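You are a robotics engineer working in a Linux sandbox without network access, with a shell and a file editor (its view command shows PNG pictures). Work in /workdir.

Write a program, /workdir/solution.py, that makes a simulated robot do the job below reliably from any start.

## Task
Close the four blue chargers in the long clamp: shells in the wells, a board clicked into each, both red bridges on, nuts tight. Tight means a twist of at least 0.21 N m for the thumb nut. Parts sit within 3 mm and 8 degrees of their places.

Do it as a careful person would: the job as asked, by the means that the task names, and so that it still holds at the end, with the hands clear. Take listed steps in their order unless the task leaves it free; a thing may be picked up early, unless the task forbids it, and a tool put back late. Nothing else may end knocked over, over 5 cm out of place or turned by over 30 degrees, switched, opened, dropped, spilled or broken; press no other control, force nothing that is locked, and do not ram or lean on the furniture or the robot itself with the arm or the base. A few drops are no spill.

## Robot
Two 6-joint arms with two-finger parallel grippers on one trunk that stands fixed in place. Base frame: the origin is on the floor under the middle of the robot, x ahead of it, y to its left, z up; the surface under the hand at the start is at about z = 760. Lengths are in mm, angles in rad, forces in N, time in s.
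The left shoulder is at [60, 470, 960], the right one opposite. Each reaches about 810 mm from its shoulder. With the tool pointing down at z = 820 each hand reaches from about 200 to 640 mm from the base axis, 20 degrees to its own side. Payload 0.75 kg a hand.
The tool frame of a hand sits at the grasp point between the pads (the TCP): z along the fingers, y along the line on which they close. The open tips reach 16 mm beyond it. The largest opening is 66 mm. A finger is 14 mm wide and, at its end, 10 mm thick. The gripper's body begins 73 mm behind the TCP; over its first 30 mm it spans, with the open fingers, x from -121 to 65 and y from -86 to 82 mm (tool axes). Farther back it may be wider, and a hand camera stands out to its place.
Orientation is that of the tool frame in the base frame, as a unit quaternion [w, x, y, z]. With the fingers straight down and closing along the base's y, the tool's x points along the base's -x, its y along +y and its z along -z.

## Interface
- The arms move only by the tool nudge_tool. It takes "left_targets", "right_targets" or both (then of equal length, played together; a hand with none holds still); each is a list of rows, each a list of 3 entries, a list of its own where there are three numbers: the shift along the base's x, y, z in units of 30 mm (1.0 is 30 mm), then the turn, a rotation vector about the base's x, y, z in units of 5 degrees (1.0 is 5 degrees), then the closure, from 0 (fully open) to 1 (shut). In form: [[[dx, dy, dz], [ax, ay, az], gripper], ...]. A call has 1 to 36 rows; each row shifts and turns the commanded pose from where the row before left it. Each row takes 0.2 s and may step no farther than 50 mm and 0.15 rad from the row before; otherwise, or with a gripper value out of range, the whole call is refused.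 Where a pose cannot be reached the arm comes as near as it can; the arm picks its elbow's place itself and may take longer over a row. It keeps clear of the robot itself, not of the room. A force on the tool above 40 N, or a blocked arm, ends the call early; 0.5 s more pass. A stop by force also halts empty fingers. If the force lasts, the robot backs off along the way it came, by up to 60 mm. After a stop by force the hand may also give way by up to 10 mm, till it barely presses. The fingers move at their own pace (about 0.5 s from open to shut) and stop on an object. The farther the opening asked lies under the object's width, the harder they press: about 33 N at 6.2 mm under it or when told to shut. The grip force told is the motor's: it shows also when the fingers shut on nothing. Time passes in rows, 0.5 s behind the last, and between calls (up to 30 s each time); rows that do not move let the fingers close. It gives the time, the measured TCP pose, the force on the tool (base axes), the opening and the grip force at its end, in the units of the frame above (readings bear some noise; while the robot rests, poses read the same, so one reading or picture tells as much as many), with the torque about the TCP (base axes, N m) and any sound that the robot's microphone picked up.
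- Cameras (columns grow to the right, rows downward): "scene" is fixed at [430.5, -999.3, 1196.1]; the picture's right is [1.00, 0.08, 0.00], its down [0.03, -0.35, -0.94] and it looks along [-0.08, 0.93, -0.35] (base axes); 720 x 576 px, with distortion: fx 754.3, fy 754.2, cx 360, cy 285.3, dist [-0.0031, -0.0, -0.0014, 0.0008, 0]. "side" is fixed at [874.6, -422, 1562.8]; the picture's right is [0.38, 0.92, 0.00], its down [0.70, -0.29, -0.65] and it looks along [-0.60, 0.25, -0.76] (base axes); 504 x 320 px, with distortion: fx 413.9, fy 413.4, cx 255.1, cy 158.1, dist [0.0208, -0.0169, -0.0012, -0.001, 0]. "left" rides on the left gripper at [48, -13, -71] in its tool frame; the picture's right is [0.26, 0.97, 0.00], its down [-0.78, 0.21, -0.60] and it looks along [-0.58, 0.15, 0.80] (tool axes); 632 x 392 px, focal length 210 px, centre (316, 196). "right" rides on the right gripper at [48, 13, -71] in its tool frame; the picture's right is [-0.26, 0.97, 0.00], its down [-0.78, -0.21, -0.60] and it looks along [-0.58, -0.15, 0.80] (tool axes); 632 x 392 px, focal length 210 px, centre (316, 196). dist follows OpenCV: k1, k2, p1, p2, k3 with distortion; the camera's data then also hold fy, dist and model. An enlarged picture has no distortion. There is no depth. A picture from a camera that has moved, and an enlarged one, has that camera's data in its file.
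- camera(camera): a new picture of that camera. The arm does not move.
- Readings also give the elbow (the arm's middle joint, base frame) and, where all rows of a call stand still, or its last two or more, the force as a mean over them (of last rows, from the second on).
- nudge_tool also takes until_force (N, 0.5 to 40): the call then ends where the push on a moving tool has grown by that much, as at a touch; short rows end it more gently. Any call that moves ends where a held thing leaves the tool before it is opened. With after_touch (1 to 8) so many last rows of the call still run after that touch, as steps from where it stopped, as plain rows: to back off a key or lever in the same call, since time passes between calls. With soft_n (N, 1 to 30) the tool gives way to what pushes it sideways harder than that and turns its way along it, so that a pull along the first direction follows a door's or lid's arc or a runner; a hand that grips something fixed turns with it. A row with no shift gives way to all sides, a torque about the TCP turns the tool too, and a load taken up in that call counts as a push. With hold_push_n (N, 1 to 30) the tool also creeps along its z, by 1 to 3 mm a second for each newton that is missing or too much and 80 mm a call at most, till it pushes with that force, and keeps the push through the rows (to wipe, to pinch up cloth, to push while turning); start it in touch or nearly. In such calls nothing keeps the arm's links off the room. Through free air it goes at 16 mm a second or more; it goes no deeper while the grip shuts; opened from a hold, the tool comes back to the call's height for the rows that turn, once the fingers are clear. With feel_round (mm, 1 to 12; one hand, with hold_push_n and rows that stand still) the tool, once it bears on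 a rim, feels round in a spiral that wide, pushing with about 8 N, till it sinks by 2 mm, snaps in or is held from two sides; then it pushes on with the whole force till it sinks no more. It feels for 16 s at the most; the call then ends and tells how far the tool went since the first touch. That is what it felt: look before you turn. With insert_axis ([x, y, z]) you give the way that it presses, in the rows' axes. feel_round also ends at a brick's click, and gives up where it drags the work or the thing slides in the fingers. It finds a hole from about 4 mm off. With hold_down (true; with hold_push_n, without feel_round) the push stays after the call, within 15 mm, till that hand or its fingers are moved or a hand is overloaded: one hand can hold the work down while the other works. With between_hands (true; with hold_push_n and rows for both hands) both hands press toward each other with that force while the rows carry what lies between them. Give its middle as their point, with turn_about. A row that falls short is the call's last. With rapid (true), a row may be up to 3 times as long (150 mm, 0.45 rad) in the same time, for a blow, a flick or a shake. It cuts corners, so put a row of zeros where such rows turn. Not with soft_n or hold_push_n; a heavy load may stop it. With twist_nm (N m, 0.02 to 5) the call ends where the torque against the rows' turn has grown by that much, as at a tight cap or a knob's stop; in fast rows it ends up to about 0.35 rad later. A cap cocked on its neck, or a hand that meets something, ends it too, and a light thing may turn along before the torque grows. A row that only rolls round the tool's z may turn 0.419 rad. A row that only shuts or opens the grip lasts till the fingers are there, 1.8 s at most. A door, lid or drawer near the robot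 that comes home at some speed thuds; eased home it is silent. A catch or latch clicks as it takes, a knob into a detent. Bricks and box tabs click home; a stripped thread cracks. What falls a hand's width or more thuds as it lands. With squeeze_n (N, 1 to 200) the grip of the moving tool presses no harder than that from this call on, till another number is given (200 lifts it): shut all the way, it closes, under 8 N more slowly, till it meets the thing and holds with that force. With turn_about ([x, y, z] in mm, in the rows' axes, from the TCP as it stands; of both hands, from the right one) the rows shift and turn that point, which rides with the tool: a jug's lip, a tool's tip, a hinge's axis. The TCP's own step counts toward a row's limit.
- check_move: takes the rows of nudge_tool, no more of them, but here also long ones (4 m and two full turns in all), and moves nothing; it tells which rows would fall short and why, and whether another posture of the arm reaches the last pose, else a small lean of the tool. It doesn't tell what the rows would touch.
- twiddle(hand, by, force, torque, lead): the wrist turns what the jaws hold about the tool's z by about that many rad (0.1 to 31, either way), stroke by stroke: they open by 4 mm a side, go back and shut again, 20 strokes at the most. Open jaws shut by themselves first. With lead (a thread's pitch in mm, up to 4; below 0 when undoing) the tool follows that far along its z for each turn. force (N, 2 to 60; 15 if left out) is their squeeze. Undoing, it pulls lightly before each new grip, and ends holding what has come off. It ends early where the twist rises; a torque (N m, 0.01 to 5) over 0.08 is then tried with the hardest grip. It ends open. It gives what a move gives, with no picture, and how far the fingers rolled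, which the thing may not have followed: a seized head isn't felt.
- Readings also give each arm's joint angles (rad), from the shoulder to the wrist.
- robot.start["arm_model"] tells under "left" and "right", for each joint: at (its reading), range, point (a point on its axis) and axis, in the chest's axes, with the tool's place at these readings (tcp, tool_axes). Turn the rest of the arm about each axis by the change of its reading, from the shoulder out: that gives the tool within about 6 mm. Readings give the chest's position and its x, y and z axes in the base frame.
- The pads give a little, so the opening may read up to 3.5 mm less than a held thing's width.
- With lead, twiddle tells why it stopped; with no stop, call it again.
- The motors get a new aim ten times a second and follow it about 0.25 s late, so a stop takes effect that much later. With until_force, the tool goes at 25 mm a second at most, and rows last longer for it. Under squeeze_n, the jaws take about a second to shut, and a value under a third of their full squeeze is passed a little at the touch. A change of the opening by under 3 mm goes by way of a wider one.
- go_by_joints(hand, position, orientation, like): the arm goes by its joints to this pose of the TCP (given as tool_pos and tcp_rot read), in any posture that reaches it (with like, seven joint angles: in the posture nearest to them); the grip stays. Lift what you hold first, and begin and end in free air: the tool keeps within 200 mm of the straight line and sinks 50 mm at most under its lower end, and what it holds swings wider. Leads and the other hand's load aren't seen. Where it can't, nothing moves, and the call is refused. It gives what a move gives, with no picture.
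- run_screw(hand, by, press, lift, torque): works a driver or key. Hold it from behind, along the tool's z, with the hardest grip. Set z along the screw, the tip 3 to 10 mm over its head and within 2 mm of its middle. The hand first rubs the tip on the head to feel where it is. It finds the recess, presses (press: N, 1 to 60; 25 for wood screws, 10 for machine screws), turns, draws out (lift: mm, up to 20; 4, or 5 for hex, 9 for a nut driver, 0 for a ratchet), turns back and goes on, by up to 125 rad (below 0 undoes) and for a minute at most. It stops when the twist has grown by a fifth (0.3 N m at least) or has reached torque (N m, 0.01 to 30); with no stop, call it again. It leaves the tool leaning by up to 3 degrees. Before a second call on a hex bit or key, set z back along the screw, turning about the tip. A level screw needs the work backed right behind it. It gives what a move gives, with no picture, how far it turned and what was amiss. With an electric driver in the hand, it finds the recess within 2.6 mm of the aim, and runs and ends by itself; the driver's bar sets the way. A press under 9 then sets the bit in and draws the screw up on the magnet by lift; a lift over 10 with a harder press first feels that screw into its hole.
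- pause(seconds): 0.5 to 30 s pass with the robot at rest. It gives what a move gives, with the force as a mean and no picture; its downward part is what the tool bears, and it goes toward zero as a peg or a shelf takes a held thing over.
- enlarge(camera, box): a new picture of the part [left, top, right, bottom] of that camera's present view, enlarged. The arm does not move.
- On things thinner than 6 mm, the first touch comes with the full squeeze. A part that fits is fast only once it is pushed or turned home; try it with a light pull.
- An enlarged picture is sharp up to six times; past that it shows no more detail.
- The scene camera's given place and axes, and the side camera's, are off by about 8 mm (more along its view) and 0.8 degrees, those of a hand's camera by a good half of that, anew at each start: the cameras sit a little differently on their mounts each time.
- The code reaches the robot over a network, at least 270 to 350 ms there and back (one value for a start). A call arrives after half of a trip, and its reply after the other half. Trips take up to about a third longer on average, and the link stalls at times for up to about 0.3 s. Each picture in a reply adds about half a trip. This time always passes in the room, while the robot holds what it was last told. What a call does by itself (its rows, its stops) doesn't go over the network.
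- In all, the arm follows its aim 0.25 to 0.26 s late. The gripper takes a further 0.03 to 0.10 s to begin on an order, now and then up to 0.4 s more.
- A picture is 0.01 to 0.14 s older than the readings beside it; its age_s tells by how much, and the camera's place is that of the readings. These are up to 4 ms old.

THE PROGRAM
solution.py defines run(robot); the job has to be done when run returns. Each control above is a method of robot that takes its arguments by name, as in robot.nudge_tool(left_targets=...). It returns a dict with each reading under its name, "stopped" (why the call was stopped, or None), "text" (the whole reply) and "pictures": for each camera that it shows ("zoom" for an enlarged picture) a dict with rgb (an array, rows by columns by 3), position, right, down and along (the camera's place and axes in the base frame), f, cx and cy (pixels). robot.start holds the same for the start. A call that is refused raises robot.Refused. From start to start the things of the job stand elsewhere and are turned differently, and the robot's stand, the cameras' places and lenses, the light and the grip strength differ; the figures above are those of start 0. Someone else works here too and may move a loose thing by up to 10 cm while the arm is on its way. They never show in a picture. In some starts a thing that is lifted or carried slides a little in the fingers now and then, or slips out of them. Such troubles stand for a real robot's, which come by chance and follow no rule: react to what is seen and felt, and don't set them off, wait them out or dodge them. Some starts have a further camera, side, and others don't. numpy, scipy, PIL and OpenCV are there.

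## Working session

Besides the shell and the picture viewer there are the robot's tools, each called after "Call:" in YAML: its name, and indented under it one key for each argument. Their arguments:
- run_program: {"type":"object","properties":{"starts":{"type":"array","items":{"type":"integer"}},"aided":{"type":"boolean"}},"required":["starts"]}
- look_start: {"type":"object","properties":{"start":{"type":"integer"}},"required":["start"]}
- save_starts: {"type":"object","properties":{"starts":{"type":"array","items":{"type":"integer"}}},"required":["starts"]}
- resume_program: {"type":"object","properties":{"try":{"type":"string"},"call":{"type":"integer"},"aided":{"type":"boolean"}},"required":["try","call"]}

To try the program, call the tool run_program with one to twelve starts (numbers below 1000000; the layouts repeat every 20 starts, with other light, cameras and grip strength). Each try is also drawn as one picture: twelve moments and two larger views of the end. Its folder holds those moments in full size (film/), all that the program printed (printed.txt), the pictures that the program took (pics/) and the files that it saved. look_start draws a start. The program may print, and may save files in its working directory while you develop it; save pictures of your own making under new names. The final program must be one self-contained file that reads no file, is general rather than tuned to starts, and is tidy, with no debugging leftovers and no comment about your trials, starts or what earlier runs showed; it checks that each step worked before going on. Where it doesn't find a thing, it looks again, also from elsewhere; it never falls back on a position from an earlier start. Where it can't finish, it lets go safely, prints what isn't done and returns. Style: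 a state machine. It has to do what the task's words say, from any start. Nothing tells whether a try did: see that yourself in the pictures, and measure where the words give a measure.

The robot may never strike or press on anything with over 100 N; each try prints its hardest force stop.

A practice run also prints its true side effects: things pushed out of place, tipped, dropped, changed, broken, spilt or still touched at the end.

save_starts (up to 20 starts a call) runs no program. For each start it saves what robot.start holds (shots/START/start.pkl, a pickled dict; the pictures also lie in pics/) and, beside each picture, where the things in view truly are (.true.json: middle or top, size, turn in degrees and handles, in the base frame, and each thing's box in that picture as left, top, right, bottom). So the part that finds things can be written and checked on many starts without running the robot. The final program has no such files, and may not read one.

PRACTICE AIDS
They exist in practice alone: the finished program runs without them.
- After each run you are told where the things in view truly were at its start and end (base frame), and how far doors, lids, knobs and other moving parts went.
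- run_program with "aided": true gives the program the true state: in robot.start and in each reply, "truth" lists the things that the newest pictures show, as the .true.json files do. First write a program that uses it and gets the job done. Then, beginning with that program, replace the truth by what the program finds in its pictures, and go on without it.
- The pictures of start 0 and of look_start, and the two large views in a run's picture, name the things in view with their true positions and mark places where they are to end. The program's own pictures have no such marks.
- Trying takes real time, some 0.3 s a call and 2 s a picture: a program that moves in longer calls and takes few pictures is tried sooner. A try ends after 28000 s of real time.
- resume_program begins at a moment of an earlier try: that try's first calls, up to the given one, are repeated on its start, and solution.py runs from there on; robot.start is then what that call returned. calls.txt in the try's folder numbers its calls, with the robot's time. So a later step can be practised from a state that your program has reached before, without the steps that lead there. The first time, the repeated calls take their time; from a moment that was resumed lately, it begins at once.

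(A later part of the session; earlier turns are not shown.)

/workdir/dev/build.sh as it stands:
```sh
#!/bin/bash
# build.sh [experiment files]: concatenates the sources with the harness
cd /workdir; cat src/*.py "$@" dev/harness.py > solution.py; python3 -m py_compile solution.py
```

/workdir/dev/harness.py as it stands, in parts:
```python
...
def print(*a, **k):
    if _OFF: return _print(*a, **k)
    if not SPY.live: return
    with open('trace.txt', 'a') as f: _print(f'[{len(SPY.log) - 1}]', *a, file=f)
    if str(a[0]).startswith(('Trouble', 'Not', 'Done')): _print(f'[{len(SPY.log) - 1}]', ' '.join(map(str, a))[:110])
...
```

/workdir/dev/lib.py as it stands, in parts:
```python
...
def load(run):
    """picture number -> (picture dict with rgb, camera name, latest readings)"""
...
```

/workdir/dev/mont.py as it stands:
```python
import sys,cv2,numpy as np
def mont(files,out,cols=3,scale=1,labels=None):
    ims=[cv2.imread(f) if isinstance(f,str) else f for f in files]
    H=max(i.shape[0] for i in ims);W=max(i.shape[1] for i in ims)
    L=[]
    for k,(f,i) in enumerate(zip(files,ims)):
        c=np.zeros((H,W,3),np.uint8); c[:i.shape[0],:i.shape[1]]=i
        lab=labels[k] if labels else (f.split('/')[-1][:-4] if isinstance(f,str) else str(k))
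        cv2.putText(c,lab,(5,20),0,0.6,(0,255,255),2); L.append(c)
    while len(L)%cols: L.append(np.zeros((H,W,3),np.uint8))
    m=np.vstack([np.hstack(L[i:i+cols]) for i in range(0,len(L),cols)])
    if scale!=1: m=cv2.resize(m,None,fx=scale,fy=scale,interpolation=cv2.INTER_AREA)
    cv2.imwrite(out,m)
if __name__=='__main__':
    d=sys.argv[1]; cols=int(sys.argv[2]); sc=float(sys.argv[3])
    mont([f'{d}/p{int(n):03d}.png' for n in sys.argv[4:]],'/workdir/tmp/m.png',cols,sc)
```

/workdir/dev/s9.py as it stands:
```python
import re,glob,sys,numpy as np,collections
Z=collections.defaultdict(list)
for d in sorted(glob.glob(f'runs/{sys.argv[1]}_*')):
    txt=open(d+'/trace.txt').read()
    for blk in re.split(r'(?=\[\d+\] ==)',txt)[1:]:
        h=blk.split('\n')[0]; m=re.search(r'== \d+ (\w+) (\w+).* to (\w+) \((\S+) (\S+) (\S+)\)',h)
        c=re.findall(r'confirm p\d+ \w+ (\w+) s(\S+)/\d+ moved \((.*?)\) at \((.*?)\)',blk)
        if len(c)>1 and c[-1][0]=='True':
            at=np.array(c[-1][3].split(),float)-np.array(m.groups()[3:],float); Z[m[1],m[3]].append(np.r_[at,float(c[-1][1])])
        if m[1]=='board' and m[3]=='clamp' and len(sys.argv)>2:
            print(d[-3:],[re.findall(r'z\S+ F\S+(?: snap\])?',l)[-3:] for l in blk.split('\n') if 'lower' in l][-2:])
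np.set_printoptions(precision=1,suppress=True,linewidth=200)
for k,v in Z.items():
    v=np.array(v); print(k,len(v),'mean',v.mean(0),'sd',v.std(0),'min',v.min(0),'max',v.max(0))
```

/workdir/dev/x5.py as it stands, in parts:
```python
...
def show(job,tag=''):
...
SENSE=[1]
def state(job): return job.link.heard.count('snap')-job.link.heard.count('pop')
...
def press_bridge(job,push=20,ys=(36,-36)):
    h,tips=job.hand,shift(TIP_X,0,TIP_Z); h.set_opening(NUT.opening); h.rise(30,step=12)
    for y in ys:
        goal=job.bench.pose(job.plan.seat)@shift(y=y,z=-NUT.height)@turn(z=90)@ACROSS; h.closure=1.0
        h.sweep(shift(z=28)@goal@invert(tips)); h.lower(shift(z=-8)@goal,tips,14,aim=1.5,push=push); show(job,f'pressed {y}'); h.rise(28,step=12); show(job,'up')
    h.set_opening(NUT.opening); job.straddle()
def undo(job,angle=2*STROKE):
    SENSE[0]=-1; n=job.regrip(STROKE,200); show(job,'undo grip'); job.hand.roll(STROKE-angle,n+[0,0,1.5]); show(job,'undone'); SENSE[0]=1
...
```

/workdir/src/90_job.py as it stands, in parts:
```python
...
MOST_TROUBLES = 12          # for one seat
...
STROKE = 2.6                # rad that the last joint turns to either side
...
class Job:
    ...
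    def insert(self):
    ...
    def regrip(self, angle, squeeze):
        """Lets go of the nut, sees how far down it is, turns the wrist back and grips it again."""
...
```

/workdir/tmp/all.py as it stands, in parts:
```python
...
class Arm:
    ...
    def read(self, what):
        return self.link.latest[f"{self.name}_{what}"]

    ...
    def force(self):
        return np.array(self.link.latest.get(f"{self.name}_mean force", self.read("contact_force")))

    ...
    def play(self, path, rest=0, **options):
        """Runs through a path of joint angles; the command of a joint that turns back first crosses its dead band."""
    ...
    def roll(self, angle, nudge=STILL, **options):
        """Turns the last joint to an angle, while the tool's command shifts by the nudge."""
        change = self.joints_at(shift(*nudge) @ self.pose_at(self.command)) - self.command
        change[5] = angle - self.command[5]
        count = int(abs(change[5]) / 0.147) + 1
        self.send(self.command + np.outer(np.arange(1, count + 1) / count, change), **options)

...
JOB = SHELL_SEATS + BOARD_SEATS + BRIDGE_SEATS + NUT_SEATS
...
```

```bash
cd /workdir; grep -v -e confirm -e rolls runs/028_start153/trace.txt | cut -c1-200
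```

```text
[271]    start nut 0 z48 tw -0.00 F (1 1 1) T (-0.01 0.04) z860.5 w27.0 ri1,32,0 bo2,4,2 bo1,4,-2 
[275]    grip12 nut 0 z48 tw -0.05 F (-1 -0 -0) T (0.06 -0.05) z860.4 w26.7 ri1,32,0 bo2,4,2 bo1,4,-2 
[279]      0.06 0.07 0.05 0.04 nut 69 z48 tw 0.04 F (1 0 0) T (-0.01 0.07) z860.4 w26.9 ri1,32,0 bo2,4,2 bo1,4,-2 
[283]      0.03 0.03 0.02 0.05 nut 139 z48 tw 0.05 F (5 3 1) T (-0.05 0.13) z860.2 w26.9 ri1,32,0 bo2,4,2 bo1,4,-2 
[287]      0.05 -0.02 0.02 0.02 nut 208 z47 tw 0.02 F (1 0 1) T (0.21 -0.01) z860.0 w26.8 ri1,32,0 bo2,4,2 bo1,4,-2 
[291]      0.02 0.00 0.02 0.01 nut 278 z47 tw 0.01 F (2 2 1) T (0.01 0.00) z859.9 w26.9 ri1,32,0 bo2,4,2 bo1,4,-2 
[298]    grip12 nut 312 z47 tw -0.03 F (-3 -2 -0) T (0.10 -0.16) z860.5 w27.4 ri1,32,0 bo2,4,2 bo1,4,-2 
[302]      0.02 0.11 0.13 0.14 nut 370 z47 tw 0.14 F (2 3 1) T (0.00 0.05) z860.8 w26.8 ri1,31,0 bo2,4,2 bo2,4,-2 
[306]      0.17 0.03 0.13 0.04 nut 385 z47 tw 0.04 F (1 1 1) T (-0.01 0.04) z860.6 w27.2 ri1,31,0 bo2,4,2 bo2,4,-2 
[310]      0.18 0.06 0.14 0.09 nut 395 z47 tw 0.09 F (-1 -1 1) T (0.09 -0.04) z860.9 w27.2 ri1,31,0 bo2,4,2 bo2,4,-2 
[314]      0.15 0.08 0.08 0.16 nut 396 z47 tw 0.16 F (2 0 2) T (-0.01 0.08) z860.8 w27.3 ri1,31,0 bo2,4,2 bo2,4,-2 
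[321]    grip12 nut 398 z47 tw -0.01 F (0 -0 -0) T (0.09 0.01) z860.6 w26.8 ri1,31,0 bo2,4,2 bo2,4,-2 
[325]      0.13 0.12 0.10 0.17 nut 399 z47 tw 0.17 F (3 2 0) T (0.01 0.14) z860.7 w26.8 ri1,31,0 bo2,4,2 bo2,4,-2 
[329]      0.03 0.16 0.05 0.12 nut 401 z47 tw 0.12 F (2 2 2) T (-0.08 0.13) z860.9 w27.4 ri2,31,0 bo2,4,2 bo2,4,-2 
[333]      0.04 0.12 0.13 0.12 nut 403 z47 tw 0.12 F (2 1 1) T (-0.02 0.10) z860.8 w27.6 ri2,31,0 bo2,4,2 bo2,4,-2 
[337]      0.19 0.04 0.12 0.06 nut 404 z47 tw 0.06 F (0 0 1) T (0.12 -0.10) z860.7 w27.2 ri2,31,0 bo2,4,2 bo2,4,-2 
[344]    grip12 nut 404 z47 tw -0.04 F (-1 -0 -0) T (0.11 -0.02) z860.7 w27.5 ri2,31,0 bo2,4,2 bo2,4,-2 
[348]      0.11 0.05 0.16 0.01 nut 406 z47 tw 0.01 F (2 1 1) T (0.00 0.14) z861.7 w27.1 ri2,31,0 bo2,4,2 bo2,4,-2 
[352]      0.14 0.05 0.13 0.14 nut 407 z47 tw 0.14 F (1 1 1) T (0.01 0.00) z861.6 w26.9 ri2,31,0 bo2,4,2 bo2,4,-2 
[356]      0.05 0.17 -0.02 0.13 nut 408 z47 tw 0.13 F (1 0 0) T (0.04 0.09) z861.1 w27.6 ri2,31,0 bo2,4,2 bo2,4,-2 
[360]      0.09 0.12 0.18 0.08 nut 409 z47 tw 0.08 F (2 1 1) T (0.00 -0.01) z860.7 w27.6 ri2,31,0 bo2,4,2 bo2,4,-2 
[367]    grip200 nut 409 z47 tw 0.04 F (-1 -2 0) T (0.31 -0.16) z861.1 w26.9 ri2,31,0 bo2,4,2 bo2,4,-2 
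[370]      0.21 0.17 0.24 nut 415 z47 tw 0.24 F (0 -0 1) T (0.10 0.06) z861.1 w26.5 ri2,31,0 bo2,4,2 bo2,4,-2 
[373]      0.29 0.31 0.30 nut 433 z47 tw 0.30 F (1 0 1) T (0.10 0.09) z861.1 w26.5 ri2,31,0 bo2,4,2 bo2,4,-2 
[374] STATE 0
```

```bash
cd /workdir; cat > dev/opt.py <<'E'
STOP=(); RESUME=('026_start153',271,'screw')
JOB[:]=[JOB[i] for i in (0,1,4,5,8,10)]; MOST_TROUBLES=0
def EXP(job):
    h=job.hand
    for i in range(5):
        h.roll(STROKE,job.regrip(-STROKE,12 if i<4 else 200)); show(job,'fast')
        if state(job)<0: break
    print('STATE',state(job))
    if state(job)<0:
        press_bridge(job); print('STATE',state(job))
    if state(job)<0:
        undo(job); press_bridge(job); print('STATE',state(job))
E
dev/build.sh dev/opt.py dev/trace.py dev/x5.py
```

```text
(no output)
```

Call:
resume_program:
  try: "026_start153"
  call: 271
  aided: true

```text
start 153: the program ran to its end; ended at 847 s after 140 calls; force stops 0; side effects: none; picture: runs/029_start153/film.png
truly, at the start (base frame, mm): blue shell middle [401.0, 96.0, 793.0], turned -90.0 degrees; blue shell middle [401.0, 36.0, 793.0], turned -90.0 degrees; blue shell middle [401.0, -24.0, 793.0], turned -90.0 degrees; blue shell middle [401.0, -84.0, 793.0], turned -90.0 degrees; red bridge middle [270.0, 141.0, 767.0], turned 62.0 degrees; red bridge middle [271.0, -31.0, 767.0], turned 67.0 degrees; tested board middle [347.0, 96.0, 791.0], turned -90.0 degrees; tested board middle [347.0, 36.0, 791.0], turned -90.0 degrees; tested board middle [347.0, -24.0, 791.0], turned -90.0 degrees; tested board middle [347.0, -84.0, 791.0], turned -90.0 degrees; thumb nut middle [471.0, -99.0, 768.0], turned -150.0 degrees; thumb nut middle [332.0, -245.0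, 768.0], turned -43.0 degrees; grey kit tray middle [374.0, 6.0, 774.0], turned -90.0 degrees; test button middle [544.0, 122.0, 787.0], slid to -0.0 (shut 0.0, open 3.0); tester power button middle [544.0, 75.0, 787.0], slid to -0.0 (shut 0.0, open 3.0); usb test plug middle [503.0, 25.0, 764.0], turned -90.0 degrees
truly, at the end (base frame, mm): blue shell middle [401.0, 97.0, 793.0], turned -90.0 degrees; blue shell middle [401.0, 37.0, 793.0], turned -90.0 degrees; blue shell middle [411.0, -250.0, 792.0], turned -90.0 degrees; blue shell middle [411.0, -179.0, 792.0], turned -90.0 degrees; red bridge middle [270.0, 141.0, 767.0], turned 62.0 degrees; red bridge middle [410.0, -215.0, 832.0], turned -90.0 degrees; tested board middle [347.0, 97.0, 791.0], turned -90.0 degrees; tested board middle [347.0, 37.0, 791.0], turned -90.0 degrees; tested board middle [411.0, -250.0, 804.0], turned -88.0 degrees; tested board middle [411.0, -179.0, 804.0], turned -92.0 degrees; thumb nut middle [410.0, -215.0, 847.0], turned -103.0 degrees; thumb nut middle [332.0, -245.0, 768.0], turned -43.0 degrees; fitted charger board middle [591.0, -166.0, 770.0], turned -50.0 degrees; charger middle [600.0, -158.0, 770.0], turned -50.0 degrees; fitted charger board middle [567.0, -64.0, 770.0], turned -105.0 degrees; charger middle [578.0, -67.0, 770.0], turned -105.0 degrees
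truly, parts that move: test button slides from 0 (shut) to 3 (open) mm: -0 at the start, -0 to -0 on the way, -0 at the end; tester power button slides from 0 (shut) to 3 (open) mm: -0 at the start, -0 to -0 on the way, -0 at the end
real time 291 calls 411 pics 38
```

```bash
cd /workdir; grep -v -e confirm -e rolls runs/029_start153/trace.txt | cut -c1-200
```

```text
[271]    start nut 0 z48 tw -0.00 F (1 1 1) T (-0.01 0.04) z860.5 w27.0 ri1,32,0 bo2,4,2 bo1,4,-2 
[276]    fast nut 300 z47 tw 0.06 F (-1 -2 -1) T (0.11 -0.11) z860.5 w26.7 ri1,32,0 bo2,4,2 bo1,4,-2 
[281]    fast nut 391 z47 tw 0.12 F (0 1 0) T (0.02 -0.07) z860.5 w26.9 ri1,31,0 bo2,4,2 bo2,4,-2 
[286]    fast nut 397 z47 tw 0.03 F (1 1 2) T (-0.04 0.03) z860.5 w27.1 ri1,31,0 bo2,4,2 bo2,4,-2 
[291]    fast nut 400 z47 tw 0.05 F (0 -0 1) T (-0.06 -0.02) z860.9 w27.4 ri1,31,0 bo2,4,2 bo2,4,-2 
[296]    heard pop
[296]    fast nut 516 z46 tw 0.10 F (4 3 4) T (-0.18 -0.02) z860.2 w26.7 ri1,31,0 bo1,4,2 bo2,4,-2 POP
[296] STATE -1
[313]    lower n12 met=True [-1.3 0.1 z11.3 F2] [0.5 -0.4 z8.8 F3] [0.3 -0.7 z7.1 F11 snap] [0.4 -0.6 z7.0 F16] [0.5 -0.7 z7.0 F20] [0.5 -0.7 z6.9 F21] [0.6 -0.7 z6.9 F25]
[313]    pressed 36 nut 515 z47 tw 0.02 F (-9 -8 25) T (-0.26 0.46) z853.3 w0.0 ri1,31,0 bo2,4,2 bo2,4,-2 
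[314]    heard pop, pop
[317]    up nut 515 z46 tw 0.04 F (0 0 -3) T (0.16 -0.09) z881.8 w0.0 ri1,31,0 bo2,4,2 bo2,4,-2 
[327]    heard snap, snap
[330]    lower n12 met=True [0.3 -0.0 z13.9 F2] [-0.1 -0.1 z11.1 F2] [-0.6 -0.7 z7.2 F3] [-0.5 -0.8 z6.8 F13 snap, snap] [-0.4 -0.8 z6.7 F16] [-0.4 -0.8 z6.7 F21] [-0.2 -0.8 z7.0 F29]
[330]    pressed -36 nut 515 z47 tw -0.06 F (-8 -6 29) T (-0.22 0.45) z853.5 w0.0 ri1,31,0 bo2,4,2 bo2,4,-2 
[331]    heard pop, pop
[334]    up nut 515 z46 tw -0.05 F (1 1 -4) T (0.10 -0.05) z882.3 w0.0 ri1,31,0 bo2,4,2 bo2,4,-2 
[335]  > straddle
[349]    lower n11 met=False [1.9 0.4 z15.4 F2] [-0.1 0.3 z13.5 F1] [-0.4 0.6 z12.2 F2] [0.2 1.0 z8.9 F4] [0.8 1.5 z6.8 F4] [-0.0 0.5 z3.4 F2] [0.2 0.8 z-0.4 F2]
[349] STATE -2
[357]    undo grip nut 515 z46 tw -0.03 F (-5 -4 1) T (0.16 -0.08) z859.2 w27.0 ri1,31,0 bo2,4,2 bo2,4,-2 
[358]    undone nut 248 z47 tw -0.06 F (-6 -5 4) T (0.06 -0.19) z859.5 w26.3 ri1,31,0 bo1,4,2 bo2,4,-2 
[377]    lower n13 met=True [-0.1 0.6 z9.4 F3] [0.8 -0.6 z7.8 F2] [1.4 -0.5 z7.3 F9 snap] [1.6 -0.5 z7.2 F16] [1.7 -0.5 z7.2 F18] [1.7 -0.5 z7.1 F19] [1.9 -0.5 z7.0 F24]
[377]    pressed 36 nut 248 z47 tw -0.06 F (-4 -6 24) T (-0.38 0.45) z853.7 w0.0 ri2,32,0 bo1,4,2 bo2,4,-2 
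[381]    up nut 248 z47 tw 0.00 F (-1 -1 -4) T (0.13 -0.12) z882.0 w0.0 ri1,32,0 bo1,4,2 bo2,4,-2 
[394]    lower n12 met=True [-0.2 0.9 z13.0 F2] [-0.2 0.7 z9.4 F2] [-0.6 0.2 z7.0 F4] [-0.3 0.2 z7.1 F12 snap] [0.0 0.3 z6.9 F19] [0.1 0.3 z6.8 F22] [0.1 0.3 z6.8 F23]
[394]    pressed -36 nut 248 z47 tw 0.10 F (-10 -7 23) T (-0.17 0.28) z853.6 w0.0 ri2,32,0 bo2,4,2 bo2,4,-2 
[398]    up nut 248 z47 tw -0.03 F (1 -1 -4) T (0.09 -0.16) z881.4 w0.0 ri1,32,0 bo2,4,2 bo2,4,-2 
[399]  > straddle
[411]    lower n9 met=False [-0.5 -0.3 z16.4 F2] [-0.5 -0.3 z13.3 F2] [0.1 0.5 z10.3 F3] [0.1 -0.5 z7.2 F2] [-0.8 -0.2 z2.1 F3] [-0.4 0.1 z1.7 F3] [-0.5 0.2 z0.0 F4]
[411] STATE 0
```

```bash
cd /workdir; cat >> dev/x5.py <<'E'
def lag(h): return h.command[5]-h.read('joint angles')[-1]
def ramp(job,goal,regrip=True):
    """slow full-grip tightening until a pop or the goal; prints (angle, twist, lag)"""
    h=job.hand; s0=state(job)
    for stroke in range(5):
        n=job.regrip(-STROKE,200) if regrip or stroke else np.zeros(3); show(job,'grip'); tw=[0]*4; out=[]; l0=lag(h)
        while h.command[5]<STROKE and np.mean(tw[-4:])<goal and state(job)==s0:
            m=np.mean(tw[-2:]); step=.35 if max(tw[-3:])<.1 else .08
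            if m>.1 and h.command[5]>.6 and len(out)<16 and max(tw[:-1])<.2 and stroke<4 and 0: break
            h.roll(h.command[5]+step,n*step/5.2); tw.append(h.twist); out.append(f'{h.twist:.2f}/{lag(h)*10:.2f}')
        print('   ',*out[-22:]); show(job,f'ramp end l0 {l0*10:.2f}')
        if h.command[5]<STROKE: return
def push_nut(job,push=12):
    h=job.hand; p=h.pose; c=h.command.copy()
    for k in range(10):
        h.roll(h.command[5],[0,0,-2]); 
        if h.force[2]>push: break
    show(job,f'pushed nut {k}'); h.roll(h.command[5],[0,0,2*(k+1)]); show(job,'eased')
E
cat > dev/opt.py <<'E'
STOP=(); RESUME=('026_start153',271,'screw')
JOB[:]=[JOB[i] for i in (0,1,4,5,8,10)]; MOST_TROUBLES=0
def EXP(job):
    h=job.hand
    for cycle in range(3):
        ramp(job,.6)
        for i in range(3): h.play([],rest=2); print('    still',f'{h.twist:.2f}/{lag(h)*10:.2f}')
        SENSE[0]=-1; h.roll(h.command[5]-.8); show(job,'back'); SENSE[0]=1
        push_nut(job); print('STATE',state(job))
        if state(job)<0: press_bridge(job); print('STATE',state(job))
E
dev/build.sh dev/opt.py dev/trace.py dev/x5.py
```

```text
(no output)
```

Call:
resume_program:
  try: "026_start153"
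  call: 271
  aided: true

```text
start 153: the program ran to its end; ended at 971 s after 287 calls; force stops 0; side effects: none; picture: runs/030_start153/film.png
truly, at the start (base frame, mm): blue shell middle [401.0, 96.0, 793.0], turned -90.0 degrees; blue shell middle [401.0, 36.0, 793.0], turned -90.0 degrees; blue shell middle [401.0, -24.0, 793.0], turned -90.0 degrees; blue shell middle [401.0, -84.0, 793.0], turned -90.0 degrees; red bridge middle [270.0, 141.0, 767.0], turned 62.0 degrees; red bridge middle [271.0, -31.0, 767.0], turned 67.0 degrees; tested board middle [347.0, 96.0, 791.0], turned -90.0 degrees; tested board middle [347.0, 36.0, 791.0], turned -90.0 degrees; tested board middle [347.0, -24.0, 791.0], turned -90.0 degrees; tested board middle [347.0, -84.0, 791.0], turned -90.0 degrees; thumb nut middle [471.0, -99.0, 768.0], turned -150.0 degrees; thumb nut middle [332.0, -245.0, 768.0], turned -43.0 degrees; grey kit tray middle [374.0, 6.0, 774.0], turned -90.0 degrees; test button middle [544.0, 122.0, 787.0], slid to -0.0 (shut 0.0, open 3.0); tester power button middle [544.0, 75.0, 787.0], slid to -0.0 (shut 0.0, open 3.0); usb test plug middle [503.0, 25.0, 764.0], turned -90.0 degrees
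truly, at the end (base frame, mm): blue shell middle [401.0, 97.0, 793.0], turned -90.0 degrees; blue shell middle [401.0, 37.0, 793.0], turned -90.0 degrees; blue shell middle [411.0, -249.0, 792.0], turned -90.0 degrees; blue shell middle [411.0, -179.0, 792.0], turned -90.0 degrees; red bridge middle [270.0, 141.0, 767.0], turned 62.0 degrees; red bridge middle [410.0, -214.0, 831.0], turned -90.0 degrees; tested board middle [347.0, 97.0, 791.0], turned -90.0 degrees; tested board middle [347.0, 37.0, 791.0], turned -90.0 degrees; tested board middle [411.0, -249.0, 804.0], turned -88.0 degrees; tested board middle [411.0, -179.0, 804.0], turned -92.0 degrees; thumb nut middle [410.0, -215.0, 847.0], turned 69.0 degrees; thumb nut middle [332.0, -245.0, 768.0], turned -43.0 degrees; fitted charger board middle [591.0, -166.0, 770.0], turned -50.0 degrees; charger middle [600.0, -158.0, 770.0], turned -50.0 degrees; fitted charger board middle [567.0, -64.0, 770.0], turned -105.0 degrees; charger middle [578.0, -67.0, 770.0], turned -105.0 degrees
truly, parts that move: test button slides from 0 (shut) to 3 (open) mm: -0 at the start, -0 to -0 on the way, -0 at the end; tester power button slides from 0 (shut) to 3 (open) mm: -0 at the start, -0 to -0 on the way, -0 at the end
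real time 487 calls 558 pics 37
```

```bash
cd /workdir; grep -v -e confirm -e rolls -e lower runs/030_start153/trace.txt | cut -c1-260
```

```text
[271]    start nut 0 z48 tw -0.00 F (1 1 1) T (-0.01 0.04) z860.5 w27.0 ri1,32,0 bo2,4,2 bo1,4,-2 
[275]    grip nut 0 z48 tw -0.01 F (-1 -1 -0) T (0.28 -0.21) z860.4 w26.5 ri1,32,0 bo2,4,2 bo1,4,-2 
[290]     0.07/0.01 0.07/0.06 0.02/0.07 0.03/0.04 0.04/0.03 0.04/0.04 0.03/0.07 0.02/0.05 0.04/0.09 0.04/0.08 0.03/0.09 0.01/0.08 0.02/0.07 0.00/0.08 0.05/0.08
[290]    ramp end l0 -0.06 nut -57 z47 tw 0.05 F (1 -0 0) T (0.10 -0.02) z860.0 w26.5 ri1,32,0 bo2,4,2 bo1,4,-2 
[294]    grip nut -57 z47 tw 0.02 F (2 1 1) T (-0.14 0.25) z860.1 w26.3 ri1,32,0 bo2,4,2 bo1,4,-2 
[341]    heard pop, pop
[341]     0.35/0.28 0.34/0.29 0.31/0.25 0.34/0.30 0.34/0.32 0.35/0.28 0.43/0.38 0.43/0.29 0.48/0.36 0.46/0.34 0.38/0.33 0.32/0.23 0.17/0.17 0.15/0.08 0.20/0.11 0.35/0.23 0.46/0.35 0.41/0.33 0.32/0.28 0.29/0.17 0.20/0.17 0.12/0.09
[341]    ramp end l0 -0.06 nut 119 z47 tw 0.12 F (0 0 0) T (0.15 -0.04) z860.4 w26.6 ri2,31,0 bo2,4,2 bo2,4,-2 POP, POP
[342]     still 0.11/0.06
[343]     still 0.05/0.02
[344]     still 0.04/0.02
[345]    back nut 74 z47 tw -0.14 F (-2 -1 2) T (-0.07 -0.15) z860.4 w26.3 ri2,31,0 bo2,4,2 bo2,4,-2 
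[349]    pushed nut 3 nut 73 z47 tw -0.11 F (-2 -2 15) T (-0.21 0.22) z860.1 w26.3 ri2,31,0 bo2,4,2 bo2,4,-2 
[350]    eased nut 73 z47 tw -0.04 F (-1 -1 2) T (0.08 -0.17) z860.2 w26.3 ri2,31,0 bo2,4,2 bo2,4,-2 
[350] STATE -2
[363]    heard snap, snap
[367]    pressed 36 nut 73 z47 tw -0.04 F (-8 -5 26) T (-0.17 0.49) z853.7 w0.2 ri1,31,0 bo1,4,2 bo2,4,-2 
[368]    heard pop, pop
[371]    up nut 73 z47 tw -0.00 F (2 2 -3) T (0.11 -0.06) z883.1 w0.2 ri1,31,0 bo1,4,2 bo2,4,-2 
[380]    heard snap, snap
[384]    pressed -36 nut 73 z47 tw 0.13 F (-9 -5 23) T (-0.07 0.39) z853.3 w0.2 ri2,31,0 bo2,4,2 bo2,4,-2 
[388]    up nut 73 z47 tw -0.01 F (-1 0 -4) T (0.10 -0.16) z882.0 w0.2 ri2,31,0 bo2,4,2 bo2,4,-2 
[389]  > straddle
[401] STATE 0
[405]    grip nut 72 z47 tw -0.09 F (-1 -1 4) T (-0.12 -0.11) z859.9 w26.9 ri2,31,0 bo2,4,2 bo2,4,-2 
[421]    heard pop, pop
[421]     0.37/0.29 0.36/0.26 0.36/0.29 0.37/0.32 0.39/0.30 0.39/0.35 0.38/0.31 0.41/0.36 0.45/0.38 0.48/0.37 0.38/0.30 0.32/0.25 0.26/0.22 0.10/0.10 0.13/0.15 0.24/0.23
[421]    ramp end l0 -0.10 nut 120 z47 tw 0.24 F (3 1 2) T (0.03 0.04) z859.2 w26.5 ri2,31,0 bo2,4,2 bo2,4,-2 POP, POP
[422]     still 0.15/0.15
[423]     still 0.13/0.11
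[424]     still 0.09/0.09
[425]    back nut 77 z47 tw -0.14 F (1 -0 6) T (-0.19 -0.06) z859.2 w26.5 ri2,31,0 bo2,4,2 bo2,4,-2 
[427]    pushed nut 1 nut 77 z47 tw -0.05 F (1 -0 14) T (-0.24 0.25) z859.1 w26.5 ri2,31,0 bo2,4,2 bo2,4,-2 
[428]    eased nut 77 z47 tw -0.04 F (-0 -0 9) T (-0.03 -0.21) z859.1 w26.5 ri2,31,0 bo2,4,2 bo2,4,-2 
[428] STATE -2
[441]    heard snap, snap
[445]    pressed 36 nut 77 z47 tw -0.00 F (-6 -5 24) T (-0.30 0.40) z853.6 w0.0 ri2,31,0 bo2,4,2 bo2,4,-2 
[449]    up nut 77 z47 tw -0.03 F (-1 -0 -4) T (0.16 -0.12) z882.5 w0.0 ri2,31,0 bo2,4,2 bo2,4,-2 
[461]    pressed -36 nut 76 z47 tw 0.14 F (-5 -4 24) T (-0.28 0.45) z853.3 w0.0 ri2,31,0 bo2,4,2 bo2,4,-2 
[465]    up nut 76 z47 tw 0.01 F (0 -0 -4) T (0.06 -0.16) z882.1 w0.0 ri2,31,0 bo2,4,2 bo2,4,-2 
[466]  > straddle
[478] STATE 0
[482]    grip nut 76 z47 tw -0.03 F (-2 -2 4) T (-0.09 -0.13) z858.3 w26.9 ri2,31,0 bo2,4,2 bo2,4,-2 
[497]    heard pop, pop
[497]     0.30/0.28 0.35/0.29 0.35/0.31 0.36/0.27 0.40/0.30 0.37/0.31 0.42/0.29 0.42/0.27 0.50/0.38 0.47/0.32 0.41/0.37 0.33/0.26 0.24/0.24 0.22/0.19 0.00/0.10
[497]    ramp end l0 -0.05 nut 121 z47 tw 0.00 F (-1 -2 -1) T (0.16 -0.22) z857.8 w26.4 ri2,31,0 bo2,4,2 bo2,4,-2 POP, POP
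[498]     still 0.06/0.06
[499]     still 0.01/0.06
[500]     still 0.01/0.04
[501]    back nut 76 z47 tw -0.20 F (-3 -2 9) T (0.20 -0.09) z857.8 w26.7 ri1,31,0 bo2,4,2 bo2,4,-2 
[503]    pushed nut 1 nut 76 z47 tw -0.10 F (-2 -1 13) T (-0.21 0.29) z857.8 w26.7 ri1,31,0 bo2,4,2 bo2,4,-2 
[504]    eased nut 76 z47 tw -0.10 F (-3 -1 8) T (0.13 -0.14) z857.8 w26.7 ri1,31,0 bo2,4,2 bo2,4,-2 
[504] STATE -2
[519]    heard snap, snap
[523]    pressed 36 nut 76 z47 tw -0.02 F (-8 -6 26) T (-0.18 0.47) z853.7 w0.0 ri1,31,0 bo2,4,2 bo2,4,-2 
[524]    heard pop, pop
[527]    up nut 76 z47 tw 0.01 F (-0 0 -5) T (0.08 -0.15) z881.6 w0.0 ri1,31,0 bo2,4,2 bo2,4,-2 
[536]    heard snap, snap
[539]    pressed -36 nut 76 z47 tw 0.08 F (-6 -4 22) T (-0.17 0.38) z853.4 w0.0 ri1,31,0 bo2,4,2 bo2,4,-2 
[543]    up nut 76 z47 tw 0.00 F (-1 -0 -5) T (0.05 -0.20) z881.4 w0.0 ri1,31,0 bo2,4,2 bo2,4,-2 
[544]  > straddle
[558] STATE 0
```

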